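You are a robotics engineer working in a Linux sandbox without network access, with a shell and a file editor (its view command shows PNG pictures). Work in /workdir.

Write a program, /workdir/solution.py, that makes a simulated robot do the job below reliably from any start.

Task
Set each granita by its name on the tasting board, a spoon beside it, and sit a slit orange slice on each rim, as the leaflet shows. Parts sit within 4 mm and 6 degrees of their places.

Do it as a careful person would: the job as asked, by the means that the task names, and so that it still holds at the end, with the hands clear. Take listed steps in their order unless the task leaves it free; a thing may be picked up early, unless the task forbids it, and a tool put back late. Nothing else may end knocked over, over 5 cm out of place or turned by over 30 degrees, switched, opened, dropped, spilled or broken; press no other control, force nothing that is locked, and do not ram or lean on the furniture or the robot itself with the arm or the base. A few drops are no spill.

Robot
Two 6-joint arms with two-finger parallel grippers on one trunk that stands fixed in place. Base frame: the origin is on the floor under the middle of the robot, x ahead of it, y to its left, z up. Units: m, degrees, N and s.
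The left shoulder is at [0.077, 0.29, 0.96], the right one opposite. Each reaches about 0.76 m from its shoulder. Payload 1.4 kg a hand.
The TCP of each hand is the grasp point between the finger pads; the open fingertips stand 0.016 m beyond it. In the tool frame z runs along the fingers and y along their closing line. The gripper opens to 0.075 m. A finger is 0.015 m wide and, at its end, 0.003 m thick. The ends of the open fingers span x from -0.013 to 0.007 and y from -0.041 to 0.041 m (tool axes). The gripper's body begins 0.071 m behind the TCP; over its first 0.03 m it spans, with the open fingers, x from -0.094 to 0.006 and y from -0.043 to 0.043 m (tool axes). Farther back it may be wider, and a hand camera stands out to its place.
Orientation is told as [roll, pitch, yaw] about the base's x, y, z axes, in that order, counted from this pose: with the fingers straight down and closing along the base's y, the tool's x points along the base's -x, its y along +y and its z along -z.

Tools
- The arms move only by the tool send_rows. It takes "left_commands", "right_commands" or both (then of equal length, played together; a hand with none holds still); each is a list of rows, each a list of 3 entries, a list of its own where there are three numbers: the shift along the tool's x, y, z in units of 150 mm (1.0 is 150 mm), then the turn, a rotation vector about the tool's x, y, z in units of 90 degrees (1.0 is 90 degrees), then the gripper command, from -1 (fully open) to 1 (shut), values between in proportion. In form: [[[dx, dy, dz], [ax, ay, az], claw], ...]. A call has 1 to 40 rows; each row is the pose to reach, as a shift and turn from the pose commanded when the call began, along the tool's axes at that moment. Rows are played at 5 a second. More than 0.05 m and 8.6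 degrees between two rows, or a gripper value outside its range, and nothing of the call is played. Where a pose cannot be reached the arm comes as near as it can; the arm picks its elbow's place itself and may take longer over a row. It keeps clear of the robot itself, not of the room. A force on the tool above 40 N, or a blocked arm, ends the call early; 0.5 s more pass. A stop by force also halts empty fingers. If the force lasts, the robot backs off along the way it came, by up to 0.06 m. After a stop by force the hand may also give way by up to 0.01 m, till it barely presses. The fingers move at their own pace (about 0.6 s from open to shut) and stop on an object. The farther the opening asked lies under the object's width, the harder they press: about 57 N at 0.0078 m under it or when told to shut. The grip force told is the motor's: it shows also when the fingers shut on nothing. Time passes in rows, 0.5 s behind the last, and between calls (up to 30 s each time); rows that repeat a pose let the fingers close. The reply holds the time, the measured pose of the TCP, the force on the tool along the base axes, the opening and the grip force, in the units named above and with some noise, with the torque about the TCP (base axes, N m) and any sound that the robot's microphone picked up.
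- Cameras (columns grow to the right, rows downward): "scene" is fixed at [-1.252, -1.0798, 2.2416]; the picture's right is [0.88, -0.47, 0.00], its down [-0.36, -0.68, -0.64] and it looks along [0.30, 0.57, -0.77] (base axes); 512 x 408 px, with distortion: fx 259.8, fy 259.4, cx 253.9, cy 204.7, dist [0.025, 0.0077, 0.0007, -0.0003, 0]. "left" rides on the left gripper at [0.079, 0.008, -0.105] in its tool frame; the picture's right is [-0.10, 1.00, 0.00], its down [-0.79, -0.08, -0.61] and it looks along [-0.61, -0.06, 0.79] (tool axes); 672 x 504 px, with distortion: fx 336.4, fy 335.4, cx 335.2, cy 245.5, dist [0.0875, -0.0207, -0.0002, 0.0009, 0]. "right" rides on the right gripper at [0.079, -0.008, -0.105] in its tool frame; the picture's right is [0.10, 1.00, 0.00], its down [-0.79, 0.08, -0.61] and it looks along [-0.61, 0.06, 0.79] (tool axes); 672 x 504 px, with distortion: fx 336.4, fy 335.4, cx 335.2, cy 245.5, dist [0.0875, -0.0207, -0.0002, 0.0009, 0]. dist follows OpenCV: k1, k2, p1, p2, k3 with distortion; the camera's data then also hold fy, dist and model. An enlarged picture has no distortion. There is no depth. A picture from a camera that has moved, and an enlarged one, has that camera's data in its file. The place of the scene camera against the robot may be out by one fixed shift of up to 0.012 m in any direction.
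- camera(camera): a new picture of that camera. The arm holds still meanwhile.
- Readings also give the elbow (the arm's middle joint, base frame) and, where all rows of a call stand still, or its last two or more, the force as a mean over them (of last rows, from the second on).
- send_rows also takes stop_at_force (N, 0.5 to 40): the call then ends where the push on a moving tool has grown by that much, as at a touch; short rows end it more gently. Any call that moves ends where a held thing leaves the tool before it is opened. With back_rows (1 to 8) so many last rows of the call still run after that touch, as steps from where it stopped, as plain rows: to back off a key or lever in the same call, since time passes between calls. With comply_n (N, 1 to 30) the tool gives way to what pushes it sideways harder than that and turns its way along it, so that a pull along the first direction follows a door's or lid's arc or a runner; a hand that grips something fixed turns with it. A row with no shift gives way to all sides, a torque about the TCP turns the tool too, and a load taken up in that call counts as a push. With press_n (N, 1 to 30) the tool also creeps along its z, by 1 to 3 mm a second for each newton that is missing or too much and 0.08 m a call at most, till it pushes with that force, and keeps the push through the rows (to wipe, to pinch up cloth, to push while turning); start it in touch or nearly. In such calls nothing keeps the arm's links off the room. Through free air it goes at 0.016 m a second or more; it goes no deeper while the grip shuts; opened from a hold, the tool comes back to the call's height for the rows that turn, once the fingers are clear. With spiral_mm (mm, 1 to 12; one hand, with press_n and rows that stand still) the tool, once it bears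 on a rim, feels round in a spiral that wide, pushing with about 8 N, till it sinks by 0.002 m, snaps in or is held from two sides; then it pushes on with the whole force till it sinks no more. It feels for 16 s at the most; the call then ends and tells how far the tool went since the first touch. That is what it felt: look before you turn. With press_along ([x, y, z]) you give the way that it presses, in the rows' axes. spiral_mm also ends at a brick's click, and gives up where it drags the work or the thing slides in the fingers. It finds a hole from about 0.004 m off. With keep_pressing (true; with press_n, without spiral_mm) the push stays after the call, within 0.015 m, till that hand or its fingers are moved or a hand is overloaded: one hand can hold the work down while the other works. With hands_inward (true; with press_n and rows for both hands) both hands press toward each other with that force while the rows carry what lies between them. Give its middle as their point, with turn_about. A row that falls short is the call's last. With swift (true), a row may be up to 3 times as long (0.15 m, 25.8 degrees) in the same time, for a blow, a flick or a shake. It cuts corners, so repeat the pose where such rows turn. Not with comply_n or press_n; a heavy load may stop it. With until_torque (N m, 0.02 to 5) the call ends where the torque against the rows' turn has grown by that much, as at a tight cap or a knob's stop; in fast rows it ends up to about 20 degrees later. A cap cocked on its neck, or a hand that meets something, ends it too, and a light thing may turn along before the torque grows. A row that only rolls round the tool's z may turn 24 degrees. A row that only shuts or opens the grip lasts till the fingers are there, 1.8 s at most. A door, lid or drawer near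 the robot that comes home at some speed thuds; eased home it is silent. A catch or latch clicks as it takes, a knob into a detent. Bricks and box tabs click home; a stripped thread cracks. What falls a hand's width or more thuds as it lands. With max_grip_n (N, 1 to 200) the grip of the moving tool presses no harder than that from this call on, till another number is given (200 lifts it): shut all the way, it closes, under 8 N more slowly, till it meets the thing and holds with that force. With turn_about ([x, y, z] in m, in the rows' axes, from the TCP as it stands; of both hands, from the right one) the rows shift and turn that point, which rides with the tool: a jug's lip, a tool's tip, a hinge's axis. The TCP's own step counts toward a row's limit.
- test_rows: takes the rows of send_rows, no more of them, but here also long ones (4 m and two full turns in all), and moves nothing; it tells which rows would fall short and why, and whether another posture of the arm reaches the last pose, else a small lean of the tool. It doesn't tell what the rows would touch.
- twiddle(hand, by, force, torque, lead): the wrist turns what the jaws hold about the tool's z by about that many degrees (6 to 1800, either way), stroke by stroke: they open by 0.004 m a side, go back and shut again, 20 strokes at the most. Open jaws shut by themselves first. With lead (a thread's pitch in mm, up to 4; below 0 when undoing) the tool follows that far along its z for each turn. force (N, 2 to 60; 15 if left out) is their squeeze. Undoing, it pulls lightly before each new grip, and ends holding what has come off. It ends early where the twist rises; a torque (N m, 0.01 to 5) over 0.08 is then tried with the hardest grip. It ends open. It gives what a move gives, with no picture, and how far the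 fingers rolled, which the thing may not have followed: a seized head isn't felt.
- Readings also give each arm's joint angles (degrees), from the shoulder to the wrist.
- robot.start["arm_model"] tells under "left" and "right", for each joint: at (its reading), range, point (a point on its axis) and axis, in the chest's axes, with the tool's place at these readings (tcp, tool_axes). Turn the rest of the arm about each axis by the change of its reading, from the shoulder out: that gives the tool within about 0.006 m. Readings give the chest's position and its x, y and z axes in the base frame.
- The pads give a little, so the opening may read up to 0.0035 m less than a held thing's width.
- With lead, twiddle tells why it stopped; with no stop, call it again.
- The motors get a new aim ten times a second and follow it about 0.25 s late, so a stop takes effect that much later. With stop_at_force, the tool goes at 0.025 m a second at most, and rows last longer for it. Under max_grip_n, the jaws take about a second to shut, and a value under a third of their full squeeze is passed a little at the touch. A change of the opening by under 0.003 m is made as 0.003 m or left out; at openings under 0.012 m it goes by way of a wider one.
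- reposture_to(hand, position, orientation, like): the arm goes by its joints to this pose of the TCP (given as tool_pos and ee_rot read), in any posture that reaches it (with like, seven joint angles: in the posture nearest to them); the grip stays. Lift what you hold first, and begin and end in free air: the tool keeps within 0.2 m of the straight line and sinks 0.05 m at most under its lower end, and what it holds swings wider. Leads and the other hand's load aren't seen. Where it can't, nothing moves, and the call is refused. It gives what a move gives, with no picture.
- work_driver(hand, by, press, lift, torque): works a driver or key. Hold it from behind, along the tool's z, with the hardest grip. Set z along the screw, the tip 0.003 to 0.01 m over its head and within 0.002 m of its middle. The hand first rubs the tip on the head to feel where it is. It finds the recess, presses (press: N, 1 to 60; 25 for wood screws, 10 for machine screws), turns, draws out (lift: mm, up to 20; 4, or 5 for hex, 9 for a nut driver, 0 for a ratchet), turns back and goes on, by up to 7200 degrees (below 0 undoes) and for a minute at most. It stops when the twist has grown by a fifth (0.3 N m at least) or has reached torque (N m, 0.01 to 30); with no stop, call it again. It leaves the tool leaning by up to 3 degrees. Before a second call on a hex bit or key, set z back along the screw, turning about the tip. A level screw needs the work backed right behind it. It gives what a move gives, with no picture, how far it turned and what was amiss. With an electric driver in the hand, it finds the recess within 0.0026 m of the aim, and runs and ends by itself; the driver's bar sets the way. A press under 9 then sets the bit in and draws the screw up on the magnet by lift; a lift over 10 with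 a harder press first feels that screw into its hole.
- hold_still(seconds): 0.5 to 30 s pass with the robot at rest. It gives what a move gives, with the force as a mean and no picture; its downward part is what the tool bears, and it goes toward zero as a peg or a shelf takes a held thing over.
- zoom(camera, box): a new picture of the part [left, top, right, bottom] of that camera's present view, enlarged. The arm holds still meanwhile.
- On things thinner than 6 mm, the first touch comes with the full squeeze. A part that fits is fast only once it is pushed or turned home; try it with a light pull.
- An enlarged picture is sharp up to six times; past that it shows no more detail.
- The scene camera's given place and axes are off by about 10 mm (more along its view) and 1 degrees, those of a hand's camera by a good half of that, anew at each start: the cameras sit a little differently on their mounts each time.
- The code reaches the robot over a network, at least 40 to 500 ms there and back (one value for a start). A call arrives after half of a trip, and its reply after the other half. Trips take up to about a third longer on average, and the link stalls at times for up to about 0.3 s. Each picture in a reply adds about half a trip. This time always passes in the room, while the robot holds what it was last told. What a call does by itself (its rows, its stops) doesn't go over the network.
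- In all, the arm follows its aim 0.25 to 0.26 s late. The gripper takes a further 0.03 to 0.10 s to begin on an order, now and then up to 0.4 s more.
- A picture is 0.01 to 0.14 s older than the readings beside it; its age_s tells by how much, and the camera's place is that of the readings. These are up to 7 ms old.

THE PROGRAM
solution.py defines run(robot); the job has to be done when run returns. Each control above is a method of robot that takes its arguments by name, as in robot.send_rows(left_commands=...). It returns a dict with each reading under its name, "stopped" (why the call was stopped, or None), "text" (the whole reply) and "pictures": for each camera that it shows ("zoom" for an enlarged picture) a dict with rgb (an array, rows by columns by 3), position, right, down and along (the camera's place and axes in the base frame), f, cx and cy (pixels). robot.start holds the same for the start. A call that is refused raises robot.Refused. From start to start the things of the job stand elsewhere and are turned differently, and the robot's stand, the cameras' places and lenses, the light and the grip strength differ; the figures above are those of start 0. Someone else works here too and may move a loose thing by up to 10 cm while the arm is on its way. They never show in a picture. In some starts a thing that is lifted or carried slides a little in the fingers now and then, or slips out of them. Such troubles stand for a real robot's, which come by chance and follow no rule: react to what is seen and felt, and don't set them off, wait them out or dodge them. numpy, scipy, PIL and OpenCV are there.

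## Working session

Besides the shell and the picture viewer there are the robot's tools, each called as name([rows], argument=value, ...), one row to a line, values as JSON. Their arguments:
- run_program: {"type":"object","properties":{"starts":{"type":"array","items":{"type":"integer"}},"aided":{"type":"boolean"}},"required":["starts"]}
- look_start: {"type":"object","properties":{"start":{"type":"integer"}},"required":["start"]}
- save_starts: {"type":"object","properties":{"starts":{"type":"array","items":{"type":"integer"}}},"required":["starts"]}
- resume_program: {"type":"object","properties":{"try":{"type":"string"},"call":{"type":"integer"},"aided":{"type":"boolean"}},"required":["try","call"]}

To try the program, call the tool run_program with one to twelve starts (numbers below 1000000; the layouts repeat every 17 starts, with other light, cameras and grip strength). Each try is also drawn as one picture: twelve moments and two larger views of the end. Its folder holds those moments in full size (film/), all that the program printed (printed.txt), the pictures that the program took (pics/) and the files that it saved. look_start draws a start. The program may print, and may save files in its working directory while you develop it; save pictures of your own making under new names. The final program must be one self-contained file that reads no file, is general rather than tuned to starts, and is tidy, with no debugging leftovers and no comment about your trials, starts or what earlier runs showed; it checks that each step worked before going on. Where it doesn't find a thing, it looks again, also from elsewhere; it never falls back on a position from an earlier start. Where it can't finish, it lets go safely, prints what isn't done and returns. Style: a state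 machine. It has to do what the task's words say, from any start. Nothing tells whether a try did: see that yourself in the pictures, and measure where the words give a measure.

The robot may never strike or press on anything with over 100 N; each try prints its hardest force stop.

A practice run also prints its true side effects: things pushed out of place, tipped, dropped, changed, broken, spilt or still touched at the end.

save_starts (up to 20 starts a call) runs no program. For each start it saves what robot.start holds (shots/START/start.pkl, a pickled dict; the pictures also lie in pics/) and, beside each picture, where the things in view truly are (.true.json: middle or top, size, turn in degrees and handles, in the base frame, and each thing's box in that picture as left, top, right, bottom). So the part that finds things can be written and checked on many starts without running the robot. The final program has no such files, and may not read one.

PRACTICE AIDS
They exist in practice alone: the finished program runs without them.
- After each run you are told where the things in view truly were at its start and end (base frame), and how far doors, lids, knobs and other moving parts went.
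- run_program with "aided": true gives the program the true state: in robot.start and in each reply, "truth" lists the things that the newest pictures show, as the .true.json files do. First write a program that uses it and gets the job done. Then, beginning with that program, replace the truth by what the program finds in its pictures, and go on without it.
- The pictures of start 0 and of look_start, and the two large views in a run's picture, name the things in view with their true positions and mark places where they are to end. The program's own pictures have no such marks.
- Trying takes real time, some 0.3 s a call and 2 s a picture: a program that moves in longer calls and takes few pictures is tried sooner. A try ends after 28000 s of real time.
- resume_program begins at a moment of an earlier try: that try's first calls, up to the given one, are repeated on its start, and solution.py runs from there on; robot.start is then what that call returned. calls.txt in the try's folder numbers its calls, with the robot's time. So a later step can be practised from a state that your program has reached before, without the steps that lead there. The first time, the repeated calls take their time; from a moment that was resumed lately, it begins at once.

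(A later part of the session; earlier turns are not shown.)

```bash
cd /workdir && cat src/30_view.py src/40_shapes.py
```

```text
# ---------------------------------------------------------------- pictures

def sample(image, uv):
    """Bilinear values of an image at pixel positions of any array shape."""
    flat = np.asarray(uv, np.float32).reshape(-1, 2)
    padded = np.zeros((len(flat) // 1000 + 1) * 2000, np.float32).reshape(-1, 2)
    padded[:len(flat)] = flat
    values = cv2.remap(image, padded.reshape(-1, 1000, 2), None, cv2.INTER_LINEAR,
                       borderMode=cv2.BORDER_REPLICATE)
    return values.reshape((-1,) + image.shape[2:])[:len(flat)].reshape(uv.shape[:-1] + image.shape[2:])


def lens(picture, rays):
    """Pixels of points given in the camera's frame; far outside the picture if out of sight."""
    depth = np.maximum(rays[..., 2], 1e-4)
    x, y = rays[..., 0] / depth, rays[..., 1] / depth
    if "dist" in picture:
        k1, k2, p1, p2, k3 = picture["dist"]
        r2 = np.minimum(x * x + y * y, 2.0)
        x, y = np.clip(x, -3, 3), np.clip(y, -3, 3)
        k = 1 + r2 * (k1 + r2 * (k2 + r2 * k3))
        x, y = (x * k + 2 * p1 * x * y + p2 * (r2 + 2 * x * x),
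                y * k + p1 * (r2 + 2 * y * y) + 2 * p2 * x * y)
    return np.clip(np.stack([picture["cx"] + picture["f"] * x,
                             picture["cy"] + picture.get("fy", picture["f"]) * y], -1), -9e3, 9e3)


BLUR = {"edge": (0.6, 0.3), "outer": (0.6, 0.3), "hand": (0.6, 0.3), "wood": (2.5, 1.5), "lip": (0.7, 0.3), "peel": (0.9, 0.35)}


class View:
    """A hand camera's picture, with the arm's state at that moment."""

    def __init__(self, arm, picture):
        self.arm, self.picture = arm, picture
        self.read, self.lag, self.width = arm.read.copy(), arm.lag(), arm.width
        self.rgb = cv2.GaussianBlur(picture["rgb"].astype(np.float32), (0, 0), 0.7)
        self.free = np.zeros(self.rgb.shape[:2], np.uint8)
        self.free[4:-4, 4:-4] = 1
        self.slope = None

    def mask(self, pieces, margin=4):
        """Leave out of account what some convex pieces, given as points of the room, cover."""
        hidden, eye = np.zeros_like(self.free), inv(self.camera())
        for piece in pieces:
            rays = carry(eye, piece)
            if (rays[:, 2] > 0.01).any():
                cv2.fillConvexPoly(hidden, cv2.convexHull(lens(self.picture, rays[rays[:, 2] > 0.01]).astype(np.int32)), 1)
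        self.free &= 1 - cv2.dilate(hidden, np.ones((2 * margin + 1,) * 2))
        return self

    def mask_robot(self, margin=4):
        self.free[4:-4, 4:-4] = 1
        tool = self.camera() @ inv(self.arm.mount)
        return self.mask([carry(tool, piece) for piece in hand_pieces(self.width)] + [BEAM_TOP], margin)

    def peel(self):
        return peel_likeness(self.rgb)

    def grain(self):
        return grain(cv2.GaussianBlur(self.rgb, (0, 0), 0.7))

    def camera(self, error=0.0):
        return self.arm.tool(self.arm.true_joints(self.read, self.lag) + error) @ self.arm.mount

    def shows(self, rays):
        return (sample(self.free, lens(self.picture, rays)) > 0) & (rays[..., 2] > 0.02)

    def at(self, points, image=None):
        """The picture's values at points of the room, and which of them it shows."""
        rays = carry(inv(self.camera()), points)
        return sample(self.rgb if image is None else image, lens(self.picture, rays)), self.shows(rays)

    def across(self, kind, uv, normal, reach, scale):
        """Strength of an edge of this kind along each normal, where 1 is just about telling."""
        pad = 6 + int(2 * scale)
        spots = uv[:, None] + np.arange(-reach - pad, reach + pad + 1)[:, None] * normal[:, None]
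        if kind == "hand":
            return np.abs(np.sum(sample(self.slope, spots) * normal[:, None], axis=2))[:, pad:-pad] / 0.15
        along = normal[:, None, ::-1] * [-1.5, 1.5]
        rgb = sample(self.rgb, np.array([spots - along, spots, spots + along])).mean(axis=0)
        smooth = ndimage.gaussian_filter1d
        if kind == "wood":
            strength = -smooth(yellowness(rgb), 1.8, 1, order=1) / 0.015
        elif kind == "peel":
            strength = -smooth(orangeness(rgb), 1.2, 1, order=1) / 0.025
        else:
            strength = np.linalg.norm(smooth(np.sqrt(rgb + 5), 0.7, 1, order=1), axis=2) / 0.15
        if kind == "outer":
            strength = 3 * np.tanh(strength / 3) + 0.02 * strength
            beyond = np.max([np.roll(strength, -k, axis=1) for k in range(4, pad + 1)], axis=0)
            peaks = (strength > np.roll(strength, 1, axis=1)) & (strength >= np.roll(strength, -1, axis=1))
            strength = strength * ndimage.maximum_filter1d(peaks / np.maximum(1, 0.5 + beyond), 3, axis=1)
        if kind == "lip":
            half = max(1.3, 0.85 * scale)
            strength = np.sqrt(np.prod([ndimage.shift(strength, (0, s), order=1) for s in (half, -half)], axis=0))
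            strength = smooth(strength, 0.4 * half, 1)
        return strength[:, pad:-pad]


def yellowness(rgb):
    return (rgb[..., 1] - rgb[..., 2]) / (rgb[..., 1] + rgb[..., 2] + 12)


def orangeness(rgb):
    return (rgb[..., 0] - rgb[..., 2]) / (rgb[..., 0] + rgb[..., 2] + 12)


def floor_grid(x, y, z, step):
    """Points of a level grid; rows run along y and columns along x."""
    xs, ys = np.meshgrid(np.arange(*x, step), np.arange(*y, step))
    return np.dstack([xs, ys, np.full_like(xs, z)])


def summits(score, apart, least):
    """Cells of a map's local maxima above a level, highest first."""
    cells = np.argwhere((score == ndimage.maximum_filter(score, 2 * apart + 1)) & (score > least))
    return sorted(map(tuple, cells), key=lambda cell: -score[cell])


def strokes(corners, step):
    """Short strokes (pairs of points, m) spaced along a polyline that is given in mm."""
    corners = np.array(corners, float)
    along = np.r_[0, np.cumsum(np.linalg.norm(np.diff(corners, axis=0), axis=1))]
    count = max(1, round(along[-1] / step))
    at = (np.arange(count)[:, None] + [0.5, 0.52]) * along[-1] / count
    return np.stack([np.interp(at, along, c) for c in corners.T], -1) * MM


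def circle(radius, z, count=48, centre=(0, 0), span=(0, 360)):
    """Strokes along a level circle that is given in mm, anticlockwise."""
    a = np.radians(span[0] + (np.arange(count)[:, None] + [0.5, 0.52]) * (span[1] - span[0]) / count)
    return np.stack([centre[0] + radius * np.cos(a), centre[1] + radius * np.sin(a), z + 0 * a], -1) * MM


def rectangle(x, y, z):
    return strokes([(-x, -y, z), (x, -y, z), (x, y, z), (-x, y, z), (-x, -y, z)], 4)


def edge_peaks(strength, reach, count=4):
    """The strongest peaks in profiles across an outline: offsets in pixels and weights up to 1."""
    before, here, after = strength[:, :-2], strength[:, 1:-1], strength[:, 2:]
    middle = here.shape[1] // 2
    peak = (here > before) & (here >= after) & (np.abs(np.arange(here.shape[1]) - middle) <= reach[:, None])
    offset = np.arange(here.shape[1]) - middle + 0.5 * (after - before) / np.maximum(2 * here - before - after, 1e-6)
    height = np.where(peak, np.maximum(here, 0), 0)
    best = np.argsort(-height, axis=1)[:, :count]
    height = np.take_along_axis(height, best, 1)
    weight = height ** 2 / (height ** 2 + 1) * (0.6 + 0.4 * height / (height[:, :1] + 1e-9))
    return np.where(height > 0, np.take_along_axis(offset, best, 1), 1e3), weight


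def agree(J, offsets, weights, blur, x, scatter, tries):
    """The change of x that lays most strokes on a peak, annealed from several random starts."""
    changes = np.random.default_rng(0).normal(size=(tries, len(x))) * scatter
    changes[0] = 0
    widest = max(1.0, 0.5 * scatter * np.median(np.linalg.norm(J, axis=1) / blur))
    for width in list(np.geomspace(widest, 1.0, 7)) + [1.0, 1.0]:
        sigma = width * blur
        miss = offsets - (changes @ J.T)[:, :, None]
        likely = weights / (1 + (miss / sigma[:, None]) ** 2 / 4) ** 2
        pick = likely.argmax(axis=2)[:, :, None]
        miss, likely = np.take_along_axis(miss, pick, 2)[..., 0], np.take_along_axis(likely, pick, 2)[..., 0]
        weighted = (0.5 * likely / sigma ** 2)[:, None, :] * J.T
        knowledge = weighted @ J + np.eye(len(x))
        changes += np.linalg.solve(knowledge, weighted @ miss[..., None] - (x + changes)[..., None])[..., 0]
    best = np.argmax(likely.sum(axis=1) - 0.5 * np.sum((x + changes) ** 2, axis=1))
    return changes[best], knowledge[best], likely[best], miss[best]


Fit = collections.namedtuple("Fit", "x covariance match seen")


def snap(shape, place, views, spread, start=None, scatters=(1.0, 0.25, 0.0), tries=24):
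    """Fit a shape's outline to the edges in pictures.

    place(x, view) is the shape's pose in a camera's frame, spread the uncertainty of x (values
    or a matrix root), and shape(eye) gives (kind of edge, strokes) pairs as seen from a point.
    The result tells how well the visible strokes match, and what share of them is visible.
    """
    root = np.diag(spread) if np.ndim(spread) == 1 else spread
    x = np.zeros(root.shape[1]) if start is None else np.linalg.lstsq(root, start, rcond=None)[0]
    for scatter in scatters:
        parts, total = [], 0
        for view in views:
            T = place(root @ x, view)
            nudged = np.array([place(root @ (x + 0.01 * e), view) for e in np.eye(len(x))])
            for kind, lines in shape(inv(T)[:3, 3]):
                total += len(lines)
                lines = lines[view.shows(carry(T, lines[:, 0]))]
                if not len(lines):
                    continue
                uv = lens(view.picture, carry(T, lines))
                normal = unit(uv[:, 1] - uv[:, 0])[:, ::-1] * [-1, 1]
                moved = lens(view.picture, lines[:, 0] @ nudged[:, :3, :3].transpose(0, 2, 1) + nudged[:, None, :3, 3])
                J = np.sum((moved - uv[:, 0]) * normal, axis=2).T / 0.01
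                reach = np.minimum(2.5 * scatter * np.linalg.norm(J, axis=1), 70) + 4
                scale = view.picture["f"] * MM / carry(T, lines[:, 0])[:, 2]
                strength = view.across(kind, uv[:, 0], normal, int(reach.max()) + 1, scale.mean())
                parts.append((J, *edge_peaks(strength, reach), np.hypot(BLUR[kind][0], BLUR[kind][1] * scale)))
        if sum(len(part[0]) for part in parts) < 8:
            return Fit(root @ x, root @ root.T, 0.0, 0.0)
        change, knowledge, likely, _ = agree(*map(np.concatenate, zip(*parts)), x, scatter, tries if scatter else 1)
        x = x + change
    return Fit(root @ x, root @ np.linalg.solve(knowledge, root.T), likely.mean(), len(likely) / total)


# ---------------------------------------------------------------- shapes, in mm

TABLE = 0.75
BOARD_TOP = TABLE + 0.018
BEAM_TOP = floor_grid((-0.11, 0.18), (-0.435, 0.44), 0.867, 0.029).reshape(-1, 3)
FINGER_BACK = [(8.1, 2.06, 8.9), (8.1, 4.0, -2.1), (8.25, 6.24, -15.35), (8.4, 13.94, -34.1), (8.5, 22.9, -56.1)]
FINGER_EDGE = [(-8.9, -0.1, 8.9), (-14.8, -0.14, 2.75), (-26.85, 0.5, -11.1), (-49.8, 2.12, -36.1)]
FINGER_TIP = [(8.8, 0.24, 9.9), (8.5, 1.1, 10.15)]


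def hand_pieces(width):
    """Convex pieces of the gripper, as the hand's own camera sees it."""
    tip = FINGER_TIP + FINGER_BACK[:3] + FINGER_EDGE + [(8, 0, -15)]
    root = FINGER_BACK[2:] + FINGER_EDGE[2:] + [(8, 0, -15), (8.5, 28, -68), (-80, 2, -68)]
    pieces = [(np.array(part) * MM + [0, width / 2, 0]) * [1, side, 1] for part in (tip, root) for side in (1, -1)]
    return pieces + [np.array([(10, y, z) for y in (-50, 0, 50) for z in (-59, -85)]) * MM]


def open_fingers(eye):
    one = np.vstack([strokes(FINGER_BACK, 2), strokes(FINGER_EDGE, 3), strokes(FINGER_TIP, 0.3)]) + [0, OPEN / 2, 0]
    return [("hand", np.vstack([one, one * [1, -1, 1]]))]


PITCH, HOLLOW = 116, 4
RECESS, RECESS_RADIUS = (-198, 18), 29
SLOT, SLOT_SIZE = (-142, 0), (29, 126.8)
BOARD_CORNERS = np.array([(-245, -75, 0), (245, -75, 0), (245, 75, 0), (-245, 75, 0)])


def board_sides(eye):
    """The board's upper edges, and for each whether the side below it faces the eye."""
    for a, b in zip(BOARD_CORNERS, np.roll(BOARD_CORNERS, -1, axis=0)):
        yield strokes([a, b], 9), np.cross(b - a, UP) @ (eye / MM - a) > 0


def board_outline(eye):
    return [("wood", np.vstack([edge - facing * 0.018 * UP for edge, facing in board_sides(eye)]))]


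def hollow_rims():
    """Strokes round the recesses and slots, anticlockwise."""
    lines, (w, h) = [], np.array(SLOT_SIZE) / 2
    for k in range(4):
        x, y = SLOT[0] + k * PITCH, SLOT[1]
        lines.append(circle(RECESS_RADIUS, 0, 24, (RECESS[0] + k * PITCH, RECESS[1])))
        for s in (1, -1):
            lines += [strokes([(x + s * w, y - s * (h - 7), 0), (x + s * w, y + s * (h - 7), 0)], 12),
                      strokes([(x + s * 9, y + s * h, 0), (x - s * 9, y + s * h, 0)], 6)]
    return np.vstack(lines)


def board_edges(eye):
    rims = hollow_rims()
    inward = unit(np.cross(UP, rims[:, 1] - rims[:, 0]))
    walls = np.sum(inward * unit(eye - rims[:, 0]), axis=1) > 0.3
    lines = [rims[walls], rims[walls] - HOLLOW * MM * UP, rims[~walls][::2]]
    for edge, facing in board_sides(eye):
        lines += [edge] + [edge[::2] - 0.018 * UP] * int(facing)
    return [("edge", np.vstack(lines))]


# The spoon lies on z = 0 with its bowl toward +x: place, half width and height of its edge.
SPOON = np.array([(-59.3, 0, 1.5), (-57.5, 3.8, 1.9), (-53, 5.2, 2), (-45, 4.9, 3.1), (-30, 3.8, 4.7), (-15, 2.6, 6.1),
                  (0, 1.8, 7.2), (10, 1.8, 7.3), (17, 1.9, 5.6), (21, 3.6, 4.1), (25, 8.4, 4.3), (31, 11.7, 5.3),
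                  (38, 12.3, 6.7), (46, 11, 7.2), (53, 8.1, 7.2), (57.5, 4, 7.2), (58.9, 0, 7.4)])


def spoon_edges(eye):
    return [("edge", strokes(np.vstack([SPOON * [1, -1, 1], SPOON[-2::-1]]), 2.5))]


def rounded(lines, radius, eye):
    """The silhouette, to the right as the eye sees it, of a tube round some strokes."""
    return lines + radius * MM * unit(np.cross(lines[:, 1:] - lines[:, :1], eye - lines))


def unhidden(lines, eye, radius, low, high):
    """The strokes that an upright cylinder round the origin does not hide."""
    sight = lines[:, :1] / MM + unit(eye - lines[:, :1]) * np.arange(10, 120, 6)[:, None]
    inside = (np.hypot(sight[..., 0], sight[..., 1]) < radius) & (sight[..., 2] > low) & (sight[..., 2] < high)
    return lines[~inside.any(axis=1)]


RIM_RADIUS, RIM_HEIGHT, FOOT_RADIUS = 37, 86, 28


def glass_edges(eye):
    """The lip, and the silhouettes of bowl, stem and foot."""
    towards, far = bearing(eye), np.hypot(*eye[:2]) / MM + 1
    half = np.degrees(np.arccos(min(1, (31 + 0.08 * eye[2] / MM) / far)))
    bowl, base = [], [circle(FOOT_RADIUS, 1, 48)]
    if half > 50:
        span = (towards - half, towards + half - 360 * (eye[2] < 0.036))
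        bowl.append(rounded(circle(28.4, 41.9, 18, span=span), 6, eye))
        for side in (1, -1):
            bowl.append(carry(rz(towards + side * half), strokes([(34.5, 0, 44), (37.5, 0, 83)][::side], 3.5)))
            base.append(carry(rz(towards + side * 88), strokes([(7, 0, 12), (7, 0, 32)][::side], 2)))
    return [("lip", unhidden(circle(RIM_RADIUS, RIM_HEIGHT - 1, 64), eye, 21, 70, 102)),
            ("outer", np.vstack(bowl + [unhidden(np.vstack(base), eye, 35, 38, 86)]))]


def slot_pose(k):
    return shift((SLOT[0] + k * PITCH) * MM, SLOT[1] * MM, (1.4 - HOLLOW) * MM) @ rz(90)


def recess_pose(k):
    return shift((RECESS[0] + k * PITCH) * MM, RECESS[1] * MM, -HOLLOW * MM)


# A slice's z is its normal and its slit opens toward -y.
SLICE_RADIUS, SLIT_END = 16, 3
ON_RIM = shift(-(RIM_RADIUS - 0.4) * MM, 0, (RIM_HEIGHT - SLIT_END) * MM) @ rx(90)


def on_rail(along):
    return shift(along * MM, 0, (34 - SLIT_END) * MM) @ rz(90) @ rx(90)


def slice_edges(eye):
    """The peel's silhouette, and the slit if a face is turned to the eye."""
    lines = circle(SLICE_RADIUS - 1.2, 0, 48, span=(-72, 252))
    lines = rounded(lines if eye[2] > 0 else lines[:, ::-1], 1, eye)
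    lines[..., 2] += 0.15 * MM * np.sign(lines[:, :1, 2])
    if abs(unit(eye)[2]) > 0.7:
        half = np.array([(-3.7, -15.3, 0), (-1.6, -10.5, 0), (-1.6, SLIT_END, 0)])
        slit = strokes(np.vstack([half, half[::-1] * [-1, 1, 1]]), 1.8)
        lines = np.vstack([lines, slit if eye[2] > 0 else slit[:, ::-1]])
    return [("peel", lines)]


def rail_edges(eye):
    return [("edge", np.vstack([rectangle(75, 22, 4), strokes([(-70, 0, 34), (70, 0, 34)], 6)]))]


def rest_edges(eye):
    ends = [strokes([(x, -50, 5), (x, 50, 5)], 4) for x in (-85, 85)]
    return [("edge", np.vstack(ends + [strokes([(-80, y, 14), (80, y, 14)], 6) for y in (-51, -41, 28, 51)]))]


EDGES = {"spoon": spoon_edges, "glass": glass_edges, "slice": slice_edges, "rail": rail_edges, "rest": rest_edges,
         "board": board_edges}
```

```bash
cd /workdir && cat src/50_calib.py src/60_locate.py
```

```text
# ---------------------------------------------------------------- finding the board, and calibrating on it

OFFSETS = np.array([0.7, 0.6, 0.6, 2.8, 2, 2.8])         # degrees by which the joints' readings may be out
JITTER = np.array([0.07, 0.05, 0.05, 0.08, 0.12, 0.1])   # degrees by which they stray from any model


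def lock_board(place, view, spread):
    """Fit the board in one picture, both directly and by way of its wood-coloured silhouette."""
    rough = snap(board_outline, place, [view], spread, scatters=(1, 0.5))
    return max(snap(board_edges, place, [view], spread, scatters=(0.7, 0.2, 0.05, 0)),
               snap(board_edges, place, [view], spread, rough.x, (0.1, 0.03, 0)), key=lambda fit: fit.match)


def spot_board(views, step=0.008):
    """Rough pose of the board: the board-sized wood-coloured patch whose edges fit best, or None."""
    grid = floor_grid((-0.2, 1.1), (-1.0, 1.0), BOARD_TOP, step)
    tint, seen = 0.0, 0.0
    for view in views:
        rgb, shown = view.at(grid)
        wood = np.interp(yellowness(rgb), [0.05, 0.25, 0.38, 0.45], [0, 1, 1, 0]) * (rgb[..., 0] > 1.05 * rgb[..., 1])
        tint, seen = tint + wood * shown, seen + shown
    tint = np.where(seen > 0, tint / np.maximum(seen, 1), 0.3).astype(np.float32)
    reachable = np.all([np.linalg.norm(grid - shoulder(hand), axis=2) < 0.92 for hand in SIDE], axis=0)
    window = floor_grid((-38 * step, 38.5 * step), (-38 * step, 38.5 * step), 0, step)
    yaws, scores = range(-160, -19, 4), []
    for yaw in yaws:
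        beyond = (np.abs(carry(rz(-yaw), window)) - BOARD_CORNERS[2] * MM)[..., :2].max(axis=2)
        inside, round_it = beyond < 0, (beyond > 0.01) & (beyond < 0.045)
        scores.append(cv2.filter2D(tint, -1, inside / inside.sum() - round_it / round_it.sum()) * reachable)
    for cell in summits(np.max(scores, axis=0), 8, 0.05)[:4]:
        guess = move(grid[cell]) @ rz(yaws[np.argmax(scores, axis=0)[cell]])

        def place(x, view):
            return inv(view.camera(x[:6]) @ move(x[9:] * MM)) @ guess @ twist([x[6], x[7], 0, 0, 0, x[8]])

        fits = [lock_board(place, view, np.r_[OFFSETS, 25, 20, 4, 5, 5, 5]) for view in views]
        fits = [fit.x for fit in fits if fit.match > 0.68 and fit.seen > 0.4]
        if fits:
            x = np.median(fits, axis=0)
            return guess @ twist([x[6], x[7], 0, 0, 0, x[8]])
    return None


def fit_mount(arm, views):
    """Place the camera on the hand by the fingers' outline, which all its pictures share."""
    tones = [np.sqrt(view.rgb.mean(axis=2) + 5) for view in views]
    common = View(arm, views[0].picture)
    common.slope = np.median([np.dstack([cv2.Sobel(t, -1, 1, 0), cv2.Sobel(t, -1, 0, 1)]) / 8 for t in tones], axis=0)
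    told = arm.told_mounts[0]
    fit = snap(open_fingers, lambda x, view: inv(told @ twist(x)), [common], [5, 5, 8, 0.6, 0.6, 0.6],
               scatters=(1.3, 0.7, 0.2, 0), tries=40)
    arm.mount = told @ twist(fit.x)
    for view in views:
        view.mask_robot()
    return fit


def calibrate(arms, views, board):
    """Estimate both arms' reading errors and the board's pose, taking in one picture after another."""
    own = np.r_[OFFSETS, 0.6, 0.6, 0.6, 0.5, 0.5, 0.2, 0.1, 0.05, 0.5, 3, 2, 2, 0.3, 0.3, 0.25, 0.15, 0.05]
    spread = np.r_[own, own, 25, 25, 4]
    x, mounts = np.zeros(len(spread)), {arm: arm.mount for arm in arms}

    def apply(x, arm):
        e = x[arms.index(arm) * len(own):]
        arm.offset, arm.gain, arm.droop = e[:6], e[6:12], e[14]
        arm.wind_up = WIND_UP + [e[12], 0, 0, 0, e[13], 0]
        arm.base = move(shoulder(arm.hand)) @ twist([*e[15:20], 0]) @ move(-shoulder(arm.hand))
        arm.mount = twist([0, 0, 0, *e[20:23]]) @ mounts[arm]
        return board @ twist([x[-3], x[-2], 0, 0, 0, x[-1]])

    def place(change, view):
        moved = apply(x + change[6:], view.arm)
        return inv(view.camera(change[:6])) @ moved

    matched = []
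    for _ in range(2):
        covariance = np.diag(spread ** 2)
        trusted, matched = matched, []
        for view in trusted + [view for view in views if view not in trusted]:
            root = linalg.block_diag(np.diag(JITTER), np.linalg.cholesky(covariance))
            if view in trusted:
                fit = snap(board_edges, place, [view], root, scatters=(0.03, 0))
            else:
                fit = lock_board(place, view, root)
            if fit.match > 0.68 and fit.seen > 0.25:
                x, covariance = x + fit.x[6:], fit.covariance[6:, 6:]
                matched.append(view)
    return [apply(x, arm) for arm in arms][0], matched


# ---------------------------------------------------------------- finding things

MIDDLE = {"spoon": 0.005, "glass": 0.06, "slice": 0.0, "rail": 0.015, "rest": 0.01, "board": 0.0}   # height of a thing's middle
FLAVOURS = {"passion fruit": (198, 172, 75), "raspberry": (150, 52, 65), "mint": (115, 165, 100), "coffee": (90, 62, 47)}


class Thing:
    def __init__(self, kind, pose, flavour=None):
        self.kind, self.pose, self.flavour = kind, pose, flavour

    def middle(self, pose=None):
        return carry(self.pose if pose is None else pose, MIDDLE[self.kind] * UP)


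def locate(shape, guess, views, spread, wobble=0.15, **search):
    """Refine a thing's pose from several pictures; spread is in its own axes, in mm and degrees."""
    eyes = {view: (k, inv(view.camera())) for k, view in enumerate(views)}

    def place(x, view):
        k, eye = eyes[view]
        return twist([0, 0, 0, x[6 + 2 * k], x[7 + 2 * k], 0]) @ eye @ guess @ twist(x)

    fit = snap(shape, place, views, np.r_[spread, np.full(2 * len(views), wobble if views[1:] else 1e-3)], **search)
    return guess @ twist(fit.x), fit


def witnesses(views, point, count=4):
    """The nearest views that show a point and most of what is round it, from well above."""
    near = point + circle(25, 0, 8)[:, 0]
    lines = {view: view.camera()[:3, 3] - point for view in views if view.at(near)[1].mean() > 0.7}
    ranked = sorted(lines, key=lambda view: np.linalg.norm(lines[view]))
    return [view for view in ranked if np.linalg.norm(lines[view]) < 0.62 and unit(lines[view])[2] > 0.35][:count]


def grain(rgb):
    """The direction of a picture's edges as doubled angles, in vectors that are longer the clearer the edge is."""
    dx, dy = (cv2.Sobel(np.sqrt(rgb + 5), -1, *axes) / 8 for axes in ((1, 0), (0, 1)))
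    field = np.dstack([np.sum(dy * dy - dx * dx, axis=2), np.sum(-2 * dx * dy, axis=2)])
    return cv2.GaussianBlur(field / (np.sum(dx * dx + dy * dy, axis=2, keepdims=True) + 0.05), (0, 0), 0.8)


def pattern(lines):
    """The grain that strokes would give, weighted so that no one direction outvotes the others."""
    angle = np.radians(bearing(lines[:, 1] - lines[:, 0]))
    weight = np.sum(np.cos(angle - angle[:, None]) ** 12, axis=1) ** -0.8
    return np.c_[np.cos(2 * angle), np.sin(2 * angle)] * (weight / weight.sum())[:, None]


def evidence(kind, pose, views):
    """How well the pictures' grain follows a thing's outline, where 0 is chance and 1 is perfect."""
    total = 0.0
    for view in views:
        T = inv(view.camera()) @ pose
        rays = carry(T, np.vstack([lines for _, lines in EDGES[kind](inv(T)[:3, 3])]))
        uv = lens(view.picture, rays)
        total += np.sum((sample(view.grain, uv[:, 0]) * pattern(uv))[view.shows(rays[:, 0])])
    return total / (len(views) + 0.3)


def warmth(rgb):
    """0 for the grey of steel or china, up to 1 for the colour of wood."""
    return np.float32(np.interp(orangeness(rgb), [0.06, 0.28], [0, 1]))


def sightings(view, search):
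    """(score, pose) wherever the edges in a picture run along an outline that stands at some level."""
    x, y = view.camera()[:2, 3:] + [-0.45, 0.45]
    grid = floor_grid(x, y, search.level + search.outline[..., 2].mean(), search.step)
    cells = np.argwhere(view.at(grid[::10, ::10])[1]) * 10
    if len(cells) < 20:
        return []
    grid = grid[cells[:, 0].min():cells[:, 0].max() + 10, cells[:, 1].min():cells[:, 1].max() + 10]
    rgb, shown = view.at(grid)
    field, warm, scores = grain(rgb) * shown[..., None], cv2.blur(warmth(rgb), (9, 9)), []
    for yaw in search.yaws:
        turned = carry(rz(yaw), search.outline)
        spots = np.round(turned[:, 0, 1::-1] / search.step).astype(int)
        size = np.abs(spots).max(axis=0)
        kernel = np.zeros((*(2 * size + 1), 2), np.float32)
        np.add.at(kernel, tuple((spots + size).T), pattern(turned))
        scores.append(sum(cv2.filter2D(field[..., k], -1, kernel[..., k], borderType=cv2.BORDER_CONSTANT) for k in (0, 1)))
        for spot in search.grey:
            scores[-1] -= 0.25 * np.roll(warm, -(carry(rz(yaw), spot)[1::-1] / search.step).astype(int), (0, 1))
    best, which = np.max(scores, axis=0), np.argmax(scores, axis=0)
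    return [(best[cell], shift(*grid[cell][:2], search.level) @ rz(search.yaws[which[cell]]))
            for cell in summits(best, 8, 0.2)[:10]]


def flavour_at(pose, views):
    """The flavour whose colour a glass's heap has, or None."""
    heap = carry(pose, np.vstack([circle(r, z, 12)[:, 0] for r, z in ((5, 98), (9, 94), (12, 88))]))
    seen = np.vstack([rgb[shown] for rgb, shown in (view.at(heap) for view in views)] + [[(1, 1, 1)]])
    angles = {name: np.linalg.norm(unit(np.median(seen, axis=0)) - unit(rgb)) for name, rgb in FLAVOURS.items()}
    return min(angles, key=angles.get) if min(angles.values()) < 0.16 else None


# Spread tells how far off a sighting may be, in mm and degrees; grey lists spots that have no colour.
Search = collections.namedtuple("Search", "outline level yaws step spread grey")
SEARCH = {
    "spoon": Search(spoon_edges(UP)[0][1], TABLE + 0.009, range(0, 360, 4), 0.0015, [4, 4, 7, 4, 6, 3], [(0.04, 0, 0.003)]),
    "glass": Search(circle(RIM_RADIUS, RIM_HEIGHT - 1, 100), TABLE + 0.005, [0], 0.0015, [5, 5, 8, 2, 2, 0.01], []),
    "rail": Search(rectangle(75, 22, 4), TABLE, range(0, 180, 3), 0.002, [3, 3, 1.5, 0.3, 0.3, 2], [(0, 0, 0.004)]),
    "rest": Search(rectangle(85, 53, 6), TABLE, range(0, 180, 3), 0.004, [4, 4, 1.5, 0.3, 0.3, 2], [(0, 0, 0.005)]),
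}


def discover(kind, views, solids, centre, radius):
    """(evidence, thing) for the things of a kind that are seen in a circle, outside the solids; the surest first."""
    search, found, tried = SEARCH[kind], [], []
    for score, guess in sorted((s for view in views for s in sightings(view, search)), key=lambda s: -s[0]):
        middle = Thing(kind, guess).middle()
        if (len(tried) > 28 or np.linalg.norm(middle - centre) > radius or distance(middle, solids) < -8
                or any(np.abs(gap(guess, T)).max() < 4.5 for T in tried)):
            continue
        tried.append(guess)
        near = witnesses(views, middle)
        for turn in (0, 180) if kind == "rest" else (0,):
            pose, fit = locate(EDGES[kind], guess @ rz(turn), near, search.spread, 0.25)
            if fit.seen > 0.4 and np.abs(fit.x[:6] / search.spread).max() < 5:
                warm = sum(warmth(view.at(carry(pose, spot))[0]) for view in near for spot in search.grey) / len(near)
                found.append(((evidence(kind, pose, near) + fit.match) / 2 - 0.25 * warm,
                              Thing(kind, pose, flavour_at(pose, near) if kind == "glass" else None)))
    return distinct(found, 0.015)


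def distinct(found, apart):
    kept = []
    for match, thing in sorted(found, key=lambda find: -find[0]):
        if all(np.linalg.norm(thing.middle() - other.middle()) > apart for _, other in kept):
            kept.append((match, thing))
    return kept


def peel_likeness(rgb):
    """How far small patches stand out in orange from what is round them, up to 1."""
    redness = (rgb[..., 0] - rgb[..., 1]) / (rgb[..., 0] + rgb[..., 1] + 12)
    tint = np.float32(np.maximum(orangeness(rgb) + redness, 0.12))
    tint -= cv2.morphologyEx(cv2.blur(tint, (5, 5)), cv2.MORPH_OPEN, np.ones((41, 41)))
    return np.float32(np.interp(tint, [0.08, 0.4], [0, 1]) * np.interp(yellowness(rgb), [0, 0.08], [0, 1]))


def disc_scores(poses, views):
    """How much more orange some slice-sized discs are within than round about, up to 1."""
    within = carry(poses, np.vstack([circle(14, 0, 16)[:, 0], circle(8, 0, 8)[:, 0]]))
    ring = carry(poses, circle(SLICE_RADIUS, 0, 16)[:, 0])
    scores = np.zeros(len(poses))
    for view in views:
        sight = view.camera()[:3, 3] - poses[:, None, :3, 3]
        outward = unit(np.cross(np.roll(ring, -1, axis=1) - np.roll(ring, 1, axis=1), sight))
        outward *= np.sign(np.sum(poses[:, None, :3, 2] * sight, axis=2, keepdims=True))
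        scores += view.at(within, view.peel)[0].mean(axis=1) - view.at(ring + 0.004 * outward, view.peel)[0].mean(axis=1)
    return scores / max(1, len(views))


def orient_slice(centre, views):
    """The likeliest pose of a slice near a point."""
    tilt, yaw = combinations((20, 45, 70, 90), range(0, 360, 10))
    turns = np.concatenate([np.eye(4)[None], rz(yaw) @ rx(tilt)])
    poses = (move(centre + np.transpose(combinations(*[(-3 * MM, 0, 3 * MM)] * 3)))[:, None] @ turns).reshape(-1, 4, 4)
    pose = poses[np.argmax(disc_scores(poses, views))]
    if abs(pose[2, 2]) > 0.5:
        turned = pose @ rz(np.arange(0, 360, 6))
        slit = carry(turned, strokes([(0, -5, 0), (0, -14, 0)], 1)[:, 0])
        pose = turned[np.argmin(sum(view.at(slit, view.peel)[0].mean(axis=1) for view in views))]
    return pose


def weigh_slice(guess, views):
    pose, fit = locate(slice_edges, guess, views, [3, 3, 3, 8, 8, 3], 0.25)
    return min(fit.match, disc_scores(pose[None], views)[0] + 0.2), Thing("slice", pose)


def slices_on(rail, views):
    """(match, thing) for the slices that hang on a rail's blade."""
    near = witnesses(views, rail.middle())
    poses = rail.pose @ on_rail(np.arange(-70, 71))
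    return distinct([weigh_slice(poses[cell], near) for cell in summits(disc_scores(poses, near), 8, 0.2)], 0.012)


def discover_slices(views, solids, step=0.004):
    """(match, thing) for the slices, found where the orange patches of several pictures meet in space."""
    levels = TABLE + np.array([2, 10, 19, 31, 45, 80, 97]) * MM
    grid = np.array([floor_grid((-0.1, 0.95), (-0.85, 0.85), level, step) for level in levels])
    orange, seen = 0.0, 0.0
    for view in views:
        value, shown = view.at(grid, cv2.dilate(view.peel, np.ones((5, 5))))
        orange, seen = orange + value * shown, seen + shown
    score = orange / (seen + 0.7)
    score[score > 0.1] *= distance(grid[score > 0.1], solids) > -3
    found = []
    for cell in summits(ndimage.gaussian_filter(score, (0, 0.8, 0.8)), 4, 0.3)[:24]:
        near = witnesses(views, grid[cell])
        if near[1:]:
            found.append(weigh_slice(orient_slice(grid[cell], near), near))
    return distinct(found, 0.012)


def read_names(board, views):
    """The flavour printed before each recess, told by the lettering's size, or None if it is unclear.

    PASSION FRUIT takes two lines; the others are as wide as they are long.
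    """
    sizes = []
    for k in range(4):
        plate = board @ recess_pose(k) @ shift(0, -0.061, HOLLOW * MM)
        grid = carry(plate, floor_grid((-0.039, 0.039), (-0.02, 0.02), 0, 0.0005))
        tones = [rgb.sum(axis=2) for rgb, shown in (view.at(grid) for view in witnesses(views, plate[:3, 3], 9)) if shown.all()]
        if len(tones) < 2:
            return None
        tone = np.median([tone / (ndimage.grey_closing(tone, 15) + 1) for tone in tones], axis=0)
        rows, columns = np.nonzero(tone < (1 + np.percentile(tone, 3)) / 2)
        sizes.append([np.ptp(np.percentile(spots, (3, 97))) for spots in (rows, columns)])
    heights, widths = np.transpose(sizes)
    order = np.argsort(np.where(heights == heights.max(), np.inf, widths))
    if heights.max() < 1.25 * np.sort(heights)[-2] or np.diff(widths[order[:3]]).min() < 4:
        return None
    return [sorted(FLAVOURS, key=len)[rank] for rank in np.argsort(order)]
```

```bash
cd /workdir && cat src/70_space.py src/75_plan.py
```

```text
# ---------------------------------------------------------------- free space

# A solid is (low corner, high corner) in mm: a box if these are x, y, z, a ring or disc if they are radius, z.
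SOLIDS = {
    "spoon": [((-59, -5, 0), (-25, 5, 6)), ((-25, -3, 3), (22, 3, 8.5)), ((22, -12.3, 0), (59, 12.3, 8))],
    "glass": [((35.4, 70), (37.8, 86)), ((-9, 37), (36.3, 69)), ((-9, 69), (25, 78)), ((-9, 78), (20, 90)),
              ((-9, 78), (18.5, 96)), ((-9, 78), (16, 102)), ((-9, 78), (11, 107)), ((-9, 0), (8, 40)), ((-9, 0), (28, 4))],
    "slice": [((-9, -1.5), (16, 1.5))],
    "garnish": [((-9, -7), (20, 7))],
    "rail": [((-75, -22, 0), (75, 22, 4)), ((-70, -1, 0), (70, 1, 34))],
    "rest": [((-85, -52, 0), (85, 52, 5)), ((-80, 28, 0), (80, 51, 14)), ((-80, -51, 0), (80, -41, 14))],
    "board": [((-245, -75, -18), (245, 75, -4)), ((-245, 63, -4), (245, 75, 0)), ((-245, -75, -4), (245, -63, 0))]
    + [((-243.5 + k * PITCH, -75, -4), (min(245, -156.5 + k * PITCH), 75, 0)) for k in range(5)],
    "backdrop": [((-260, 110 + z / 5, z), (260, 300, z + 70)) for z in range(-20, 200, 70)] + [((-900, 300, 0), (900, 900, 900))],
    "robot": [((-120, -435, 0), (172, 435, 867)), ((-120, -80, 0), (60, 80, 1700)),
              ((0, 245, 0), (115, 355, 1000)), ((0, -355, 0), (115, -245, 1000))],
    "parked": [((-140, -50, 0), (290, 50, 390))],
}
SKYLINE = TABLE + 0.125   # nothing that stands on the table is taller


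@functools.cache
def hull(kind):
    """Points on a kind of thing that span its solids."""
    return np.vstack([np.array(list(itertools.product(*zip(low, high)))) * MM if len(low) == 3 else
                      np.vstack([circle(high[0], z, 14)[:, 0] for z in (low[1], high[1])]) for low, high in SOLIDS[kind]])


def distance(points, things, floor=TABLE):
    """Distance in mm from each point to the table or the nearest of the things."""
    flat = points.reshape(-1, 3)
    least = (flat[:, 2] - floor) / MM
    for thing in things:
        size = np.linalg.norm(hull(thing.kind), axis=1).max()
        near = np.flatnonzero(np.sum((flat - thing.pose[:3, 3]) ** 2, axis=1) < (size + 0.075) ** 2)
        local = carry(inv(thing.pose), flat[near]) / MM
        if len(SOLIDS[thing.kind][0][0]) == 2:
            local = np.c_[np.hypot(local[:, 0], local[:, 1]), local[:, 2]]
        for low, high in SOLIDS[thing.kind] * bool(len(near)):
            out = np.maximum(low - local, local - high)
            least[near] = np.minimum(least[near], np.linalg.norm(np.maximum(out, 0), axis=1) + np.minimum(out.max(axis=1), 0))
    return least.reshape(points.shape[:-1])


def hand_balls(width):
    """Balls (x, y, z, radius in mm) that cover the hand, with more room the farther from the fingertips."""
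    balls = []
    for z, count in ((9, 4), (4, 4), (-2, 4), (-9, 5), (-17, 5), (-27, 5), (-38, 5), (-50, 5), (-63, 5)):
        r = np.interp(-z, [-9, 2, 15, 34, 63], [1, 2, 3.1, 7, 13])
        for x in np.linspace(8.3 - r, -6 + 0.9 * (z - 9) + r, count):
            balls += [(x, side * (width / MM / 2 + r), z, r + max(0, -z - 9) * 0.08) for side in (1, -1)]
    balls += [(x, y, -82, 22) for x in (-10, -44, -78) for y in (-34, 0, 34)]
    balls += [(-44, 0, -120, 40), (-44, 0, -166, 50), (76, 0, -122, 26), (42, 0, -130, 14), (12, 0, -130, 14)]
    return np.array(balls)


def clearance(arm, q, width, things, load=None):
    """Least room in mm that hand, arm and load (points in tool axes) have in each posture."""
    balls = hand_balls(width)
    if load is not None:
        balls = np.vstack([balls, np.c_[load / MM, np.zeros(len(load))]])
    elbow, end = (link[:, None, :3, 3] for link in links(arm.hand, q)[:2])
    forearm = elbow + (end - elbow) * np.linspace(0, 1, 4)[:, None]
    points = np.concatenate([carry(arm.tool(q), balls[:, :3] * MM), forearm], axis=1)
    return (distance(points, things) - np.r_[balls[:, 3], 55, 45, 45, 50]).min(axis=1)


def line_of_sight(arm, q, point, things, beyond):
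    """Least room in mm round the camera's line to a point, from so far off that point."""
    eyes = (arm.tool(q) @ arm.mount)[:, :3, 3]
    return distance(np.linspace(point + beyond * unit(eyes - point), eyes, 22), things, 0).min(axis=0)


def strain(arm, q):
    """How awkward postures are: near the joints' ends, nearly stretched or with the wrist twisted."""
    spare = arm.spare(q)
    cost = np.sum(np.maximum(0, 1 - spare / [15, 15, 25, 14, 18, 14]) ** 2 * [3, 3, 8, 3, 3, 3], axis=-1)
    cost += np.sum((q[..., 4:] / 150) ** 2, axis=-1)
    return np.where(spare.min(axis=-1) > 1.5, cost + 3 * np.maximum(0, 4 - spare.min(axis=-1)), np.inf)


def stations(arm, q, level=False):
    """A posture, and others that are raised from it and drawn back toward the shoulder, the lowest first."""
    T = arm.tool(q)
    back = unit((shoulder(arm.hand) - T[:3, 3]) * [1, 1, 0])
    rise, pull = np.array([(15, 0), (15, 70), (35, 10), (35, 70), (35, 130), (35, 190), (80, 25), (80, 90), (130, 45), (130, 110)]).T * MM
    raised = arm.solve(move(rise[:, None] * UP + pull[:, None] * back) @ T)
    raised = np.vstack([raised] + [q - [0, lift, -0.5 * lift, 0.3 * lift, 0, 0] for lift in (12, 25) if not level])
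    return [q] + list(raised[strain(arm, raised) < 12])


def route(arm, goal, things, room, load=None, level=False):
    """Postures that lead to a goal posture with so much room; level keeps a load upright.

    A loaded hand takes the shortest way. An empty one keeps over the skyline where it can.
    """
    def leg(a, b):
        return arm.line(arm.tool(a), arm.tool(b)) if level else np.linspace(a, b, int(length(a, b) / 12) + 2)[1:]

    def length(a, b):
        return np.linalg.norm((a - b) * [10, 9, 6, 4, 3, 2])

    def keeps(values, wanted, gone, slope):
        ramps = np.minimum(values[0] + slope * gone, values[-1] + slope * (gone[-1] - gone))
        return (values >= np.minimum(wanted, ramps - 1.5)).all()

    def ways(detours):
        for first, second in pairs:
            direct = leg(first, second)
            for via in stations(arm, direct[len(direct) // 2], level)[1:] if detours else [second]:
                yield np.vstack([start, leg(start, first), leg(first, via), leg(via, second), leg(second, goal)])

    start = arm.joints()
    pairs = sorted(itertools.product(stations(arm, start, level), stations(arm, goal, level)),
                   key=lambda pair: 1.2 * length(start, pair[0]) + length(*pair) + 1.2 * length(pair[1], goal))
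    for high, detours, wanted in [(load is None, False, room), (False, False, room), (False, False, room / 2),
                                  (False, True, room), (False, True, room / 3)]:
        for knots in ways(detours):
            tips = arm.tool(knots)[:, :3, 3] / MM
            gone = np.r_[0, np.cumsum(np.linalg.norm(np.diff(tips, axis=0), axis=1))]
            if (keeps(arm.spare(knots).min(axis=1), 2, gone, 0) and np.abs(np.diff(knots, axis=0)).max() < 25
                    and keeps(tips[:, 2], high * SKYLINE / MM, gone, 0.5)
                    and keeps(clearance(arm, knots, arm.width, things, load), wanted, gone, 0.15)):
                return knots[1:]
    raise Setback(f"the {arm.hand} arm has no free way")


def viewpoint(arm, at, things, reach=0.26, elevation=60, heading=None, roll=None, floor=TABLE):
    """The posture for seeing a point clear of the fingers that is nearest to the wishes given, or None."""
    headings, elevations, rolls, scales = combinations(
        range(-165, 166, 15), range(15, 91, 7), range(-110, 111, 22), (0.85, 1, 1.2, 1.5, 1.9))
    tools = (move(at) @ rz(headings) @ ry(elevations - 90) @ rz(rolls) @ shift(0, 0, reach * scales)
             @ ry(17) @ DOWN @ move(-arm.mount[:3, 3]))
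    q = arm.solve(tools)
    cost = np.abs(elevations - elevation) / 10 + 6 * np.abs(np.log(scales)) + np.abs(q - arm.joints()).max(axis=1) / 120
    cost += np.abs(q[:, 4]) / 100 + (np.abs(rolls) / 100 if roll is None else np.abs(rolls - roll) / 15)
    cost += 2 * strain(arm, q) + (0 if heading is None else np.abs(wrap(headings - heading)) / 15)
    order = np.argsort(cost)[:min(600, np.isfinite(cost).sum())]
    for k in range(0, len(order), 50):
        batch = q[order[k:k + 50]]
        balls = hand_balls(arm.width) * MM
        lowest = (carry(arm.tool(batch), balls[:, :3])[..., 2] - balls[:, 3]).min(axis=1)
        free = (lowest > floor) & (clearance(arm, batch, arm.width, things) > 24)
        free &= line_of_sight(arm, batch, at, things, 0.065) > 10
        if free.any():
            return batch[free][0]
    return None


# ---------------------------------------------------------------- choosing grips and the order of work

# Poses are those of the tool in a thing's frame, turns are the thing's symmetries, opening is the fingers' gap
# beside it, lift is how far it is raised and approach from how far the fingers come; force and weight are in N.
Grips = collections.namedtuple("Grips", "poses costs turns opening lift approach force weight")


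def fingertip(tilt):
    """The tool tilted toward +x, with the lower corner of its fingertips at the origin."""
    return ry(-tilt) @ DOWN @ shift(np.interp(tilt, [-10, 10], [0.004, -0.008]), 0, -0.010)


def spoon_grips():
    """Across the handle's arch, from either end."""
    along, heading, tilt, lean, depth = combinations((-32, -20, -8, 2), (0, 180), range(-30, 61, 6), (-10, 0, 10), (4, 2.6))
    poses = shift(along * MM, 0, 0.006) @ rz(heading) @ rx(lean) @ shift(0, 0, -depth * MM) @ fingertip(tilt)
    costs = ((along + 5) / 16) ** 2 + np.abs(lean) / 5 + np.maximum(0, tilt - 40) / 15 + np.maximum(0, 20 - tilt) / 40
    return Grips(poses, costs + 1.5 * (4 - depth), np.eye(4)[None], 0.016, 0.02, 0.02, 25, 0.1)


def glass_grips():
    """A pinch on the wall at either side, between the rim and the granita."""
    side, tilt = combinations((1, -1), range(10, 76, 5))
    ahead, depth = np.interp(tilt, [15, 35, 50, 65, 75], [-8, -2.6, 2, 8, 14]), np.interp(tilt, [45, 75], [13, 9.5])
    poses = (shift(0, side * RIM_RADIUS * MM, RIM_HEIGHT * MM) @ rx(-4 * side)
             @ shift(ahead * MM, 0, -depth * MM) @ fingertip(tilt))
    return Grips(poses, np.abs(tilt - 35) / 20, rz(np.arange(0, 360, 8)), 0.014, 0.026, 0.03, 30, 1.8)


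def slice_grips():
    """By the faces above the slit, since a grip across the peel would crush it."""
    tilt = np.arange(-20.0, 69, 4)
    poses = rx(-90) @ shift(-0.002, 0, 0.0065) @ fingertip(tilt)
    return Grips(poses, np.abs(tilt - 25) / 30, ry(np.array([0, 180])), 0.012, 0.033, 0.03, 6, 0.0)


GRIPS = {"spoon": spoon_grips(), "glass": glass_grips(), "slice": slice_grips()}


def backed_off(tools, by):
    """Tool poses moved as nearly upward as the fingers can go without crossing what is between them."""
    closing = tools[..., :3, 1]
    return move(by * unit(UP - closing * closing[..., 2:])) @ tools


def grip_costs(arm, grips, poses, things):
    """What each grip (rows) costs with a thing in each of some poses (columns)."""
    tools = poses[None] @ grips.poses[:, None]
    q = arm.solve(np.array([tools, backed_off(tools, grips.approach), shift(0, 0, grips.lift) @ tools]))
    costs = strain(arm, q).max(axis=0)
    room = np.where(np.isfinite(costs), 99.0, -9.0)
    for level in q:
        left = room > -2
        room[left] = np.minimum(room[left], clearance(arm, level[left], grips.opening, things))
    left = room > -2
    costs = np.where(left, costs + 3 * np.exp(-room / 2), np.inf)
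    costs[left] += 2.5 * (line_of_sight(arm, q[1][left], tools[left][:, :3, 3], things, 0.025) < 1)
    return costs + grips.costs[:, None] / 2


class Place(Thing):
    """Where a thing can rest on a support.

    Swings are angles round the support at which it may be set down instead, if the support is then turned.
    """

    def __init__(self, kind, support, local, flavour=None, swings=(0,)):
        self.kind, self.support, self.local, self.flavour, self.swings = kind, support, local, flavour, np.array(swings)

    @property
    def pose(self):
        return self.support.pose @ self.local

    def ends(self):
        """The poses in which a thing may be set down, and what each costs."""
        turns = GRIPS[self.kind].turns
        poses = (self.support.pose @ rz(self.swings) @ self.local)[:, None] @ turns
        return poses.reshape(-1, 4, 4), np.repeat(3 * (self.swings != 0) + np.abs(self.swings) / 25, len(turns))

    def blockers(self, things):
        points = carry(self.support.pose @ rz(self.swings) @ self.local, np.vstack([hull(self.kind), hull(self.kind) / 2]))
        return [thing for thing in things if thing.kind == self.kind and distance(points, [thing], 0).min() < 4]

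    def costs(self, arm, things):
        poses, extra = self.ends()
        return (grip_costs(arm, GRIPS[self.kind], poses, things) + extra).min(axis=1)


def spot_of(thing):
    return Place(thing.kind, Thing("table", np.eye(4)), thing.pose)


REGRIP = 7.0    # what it costs to set a thing down on the way
LATER = 60.0    # what it costs to leave a thing for which there is no way as yet


def next_move(arms, loose, places, berths, things, whim):
    """The thing to move, the place to take it to and the arm to do it, or None.

    The place is a berth if the thing cannot get to its own in one grip. The choice looks ahead, so that
    the rest can be placed too. Whim gives a random cost to each grip of a thing that has given trouble.
    """
    stops = places + berths

    def table(place, but):
        return np.array([place.costs(arm, [thing for thing in things if thing not in but]) for arm in arms])

    blockers = [stop.blockers(things) for stop in stops]
    ends = np.array([table(stop, but) for stop, but in zip(stops, blockers)])
    now = np.array([(table(spot_of(thing), [thing]) + whim(thing) + ends).min(axis=2) for thing in loose])
    later = np.array([(table(spot_of(thing), loose) + ends).min(axis=(1, 2)) for thing in loose])
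    now[np.array([[but not in ([], [thing]) for but in blockers] for thing in loose])] = np.inf
    hops = np.array([(end + ends).min(axis=(1, 2)) + REGRIP for end in ends])
    misfit = np.array([[0 if thing.flavour == place.flavour else np.inf for place in places] for thing in loose])

    def onward(filled):
        """Cost from each stop to each place, by way of stops that are free."""
        free = np.array([not but and not stop.blockers(filled) for stop, but in zip(stops, blockers)])
        return csgraph.shortest_path(np.where(free[:, None], hops, np.inf))[:, :len(places)]

    first, options = now[..., None] + onward([])[:, None], []
    for k, place in enumerate(places):
        rest = np.minimum((later[..., None] + onward([place])).min(axis=1) + misfit, LATER)
        for i, thing in enumerate(loose):
            others = np.delete(np.delete(rest, i, axis=0), k, axis=1)
            stop, arm = np.unravel_index(first[i, ..., k].argmin(), now.shape[1:])
            total = first[i, stop, arm, k] + misfit[i, k] + others[optimize.linear_sum_assignment(others)].sum()
            options.append((total, thing, stops[stop], arms[arm]))
    best = min(options, key=lambda option: option[0])
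    return best[1:] if np.isfinite(best[0]) else None
```

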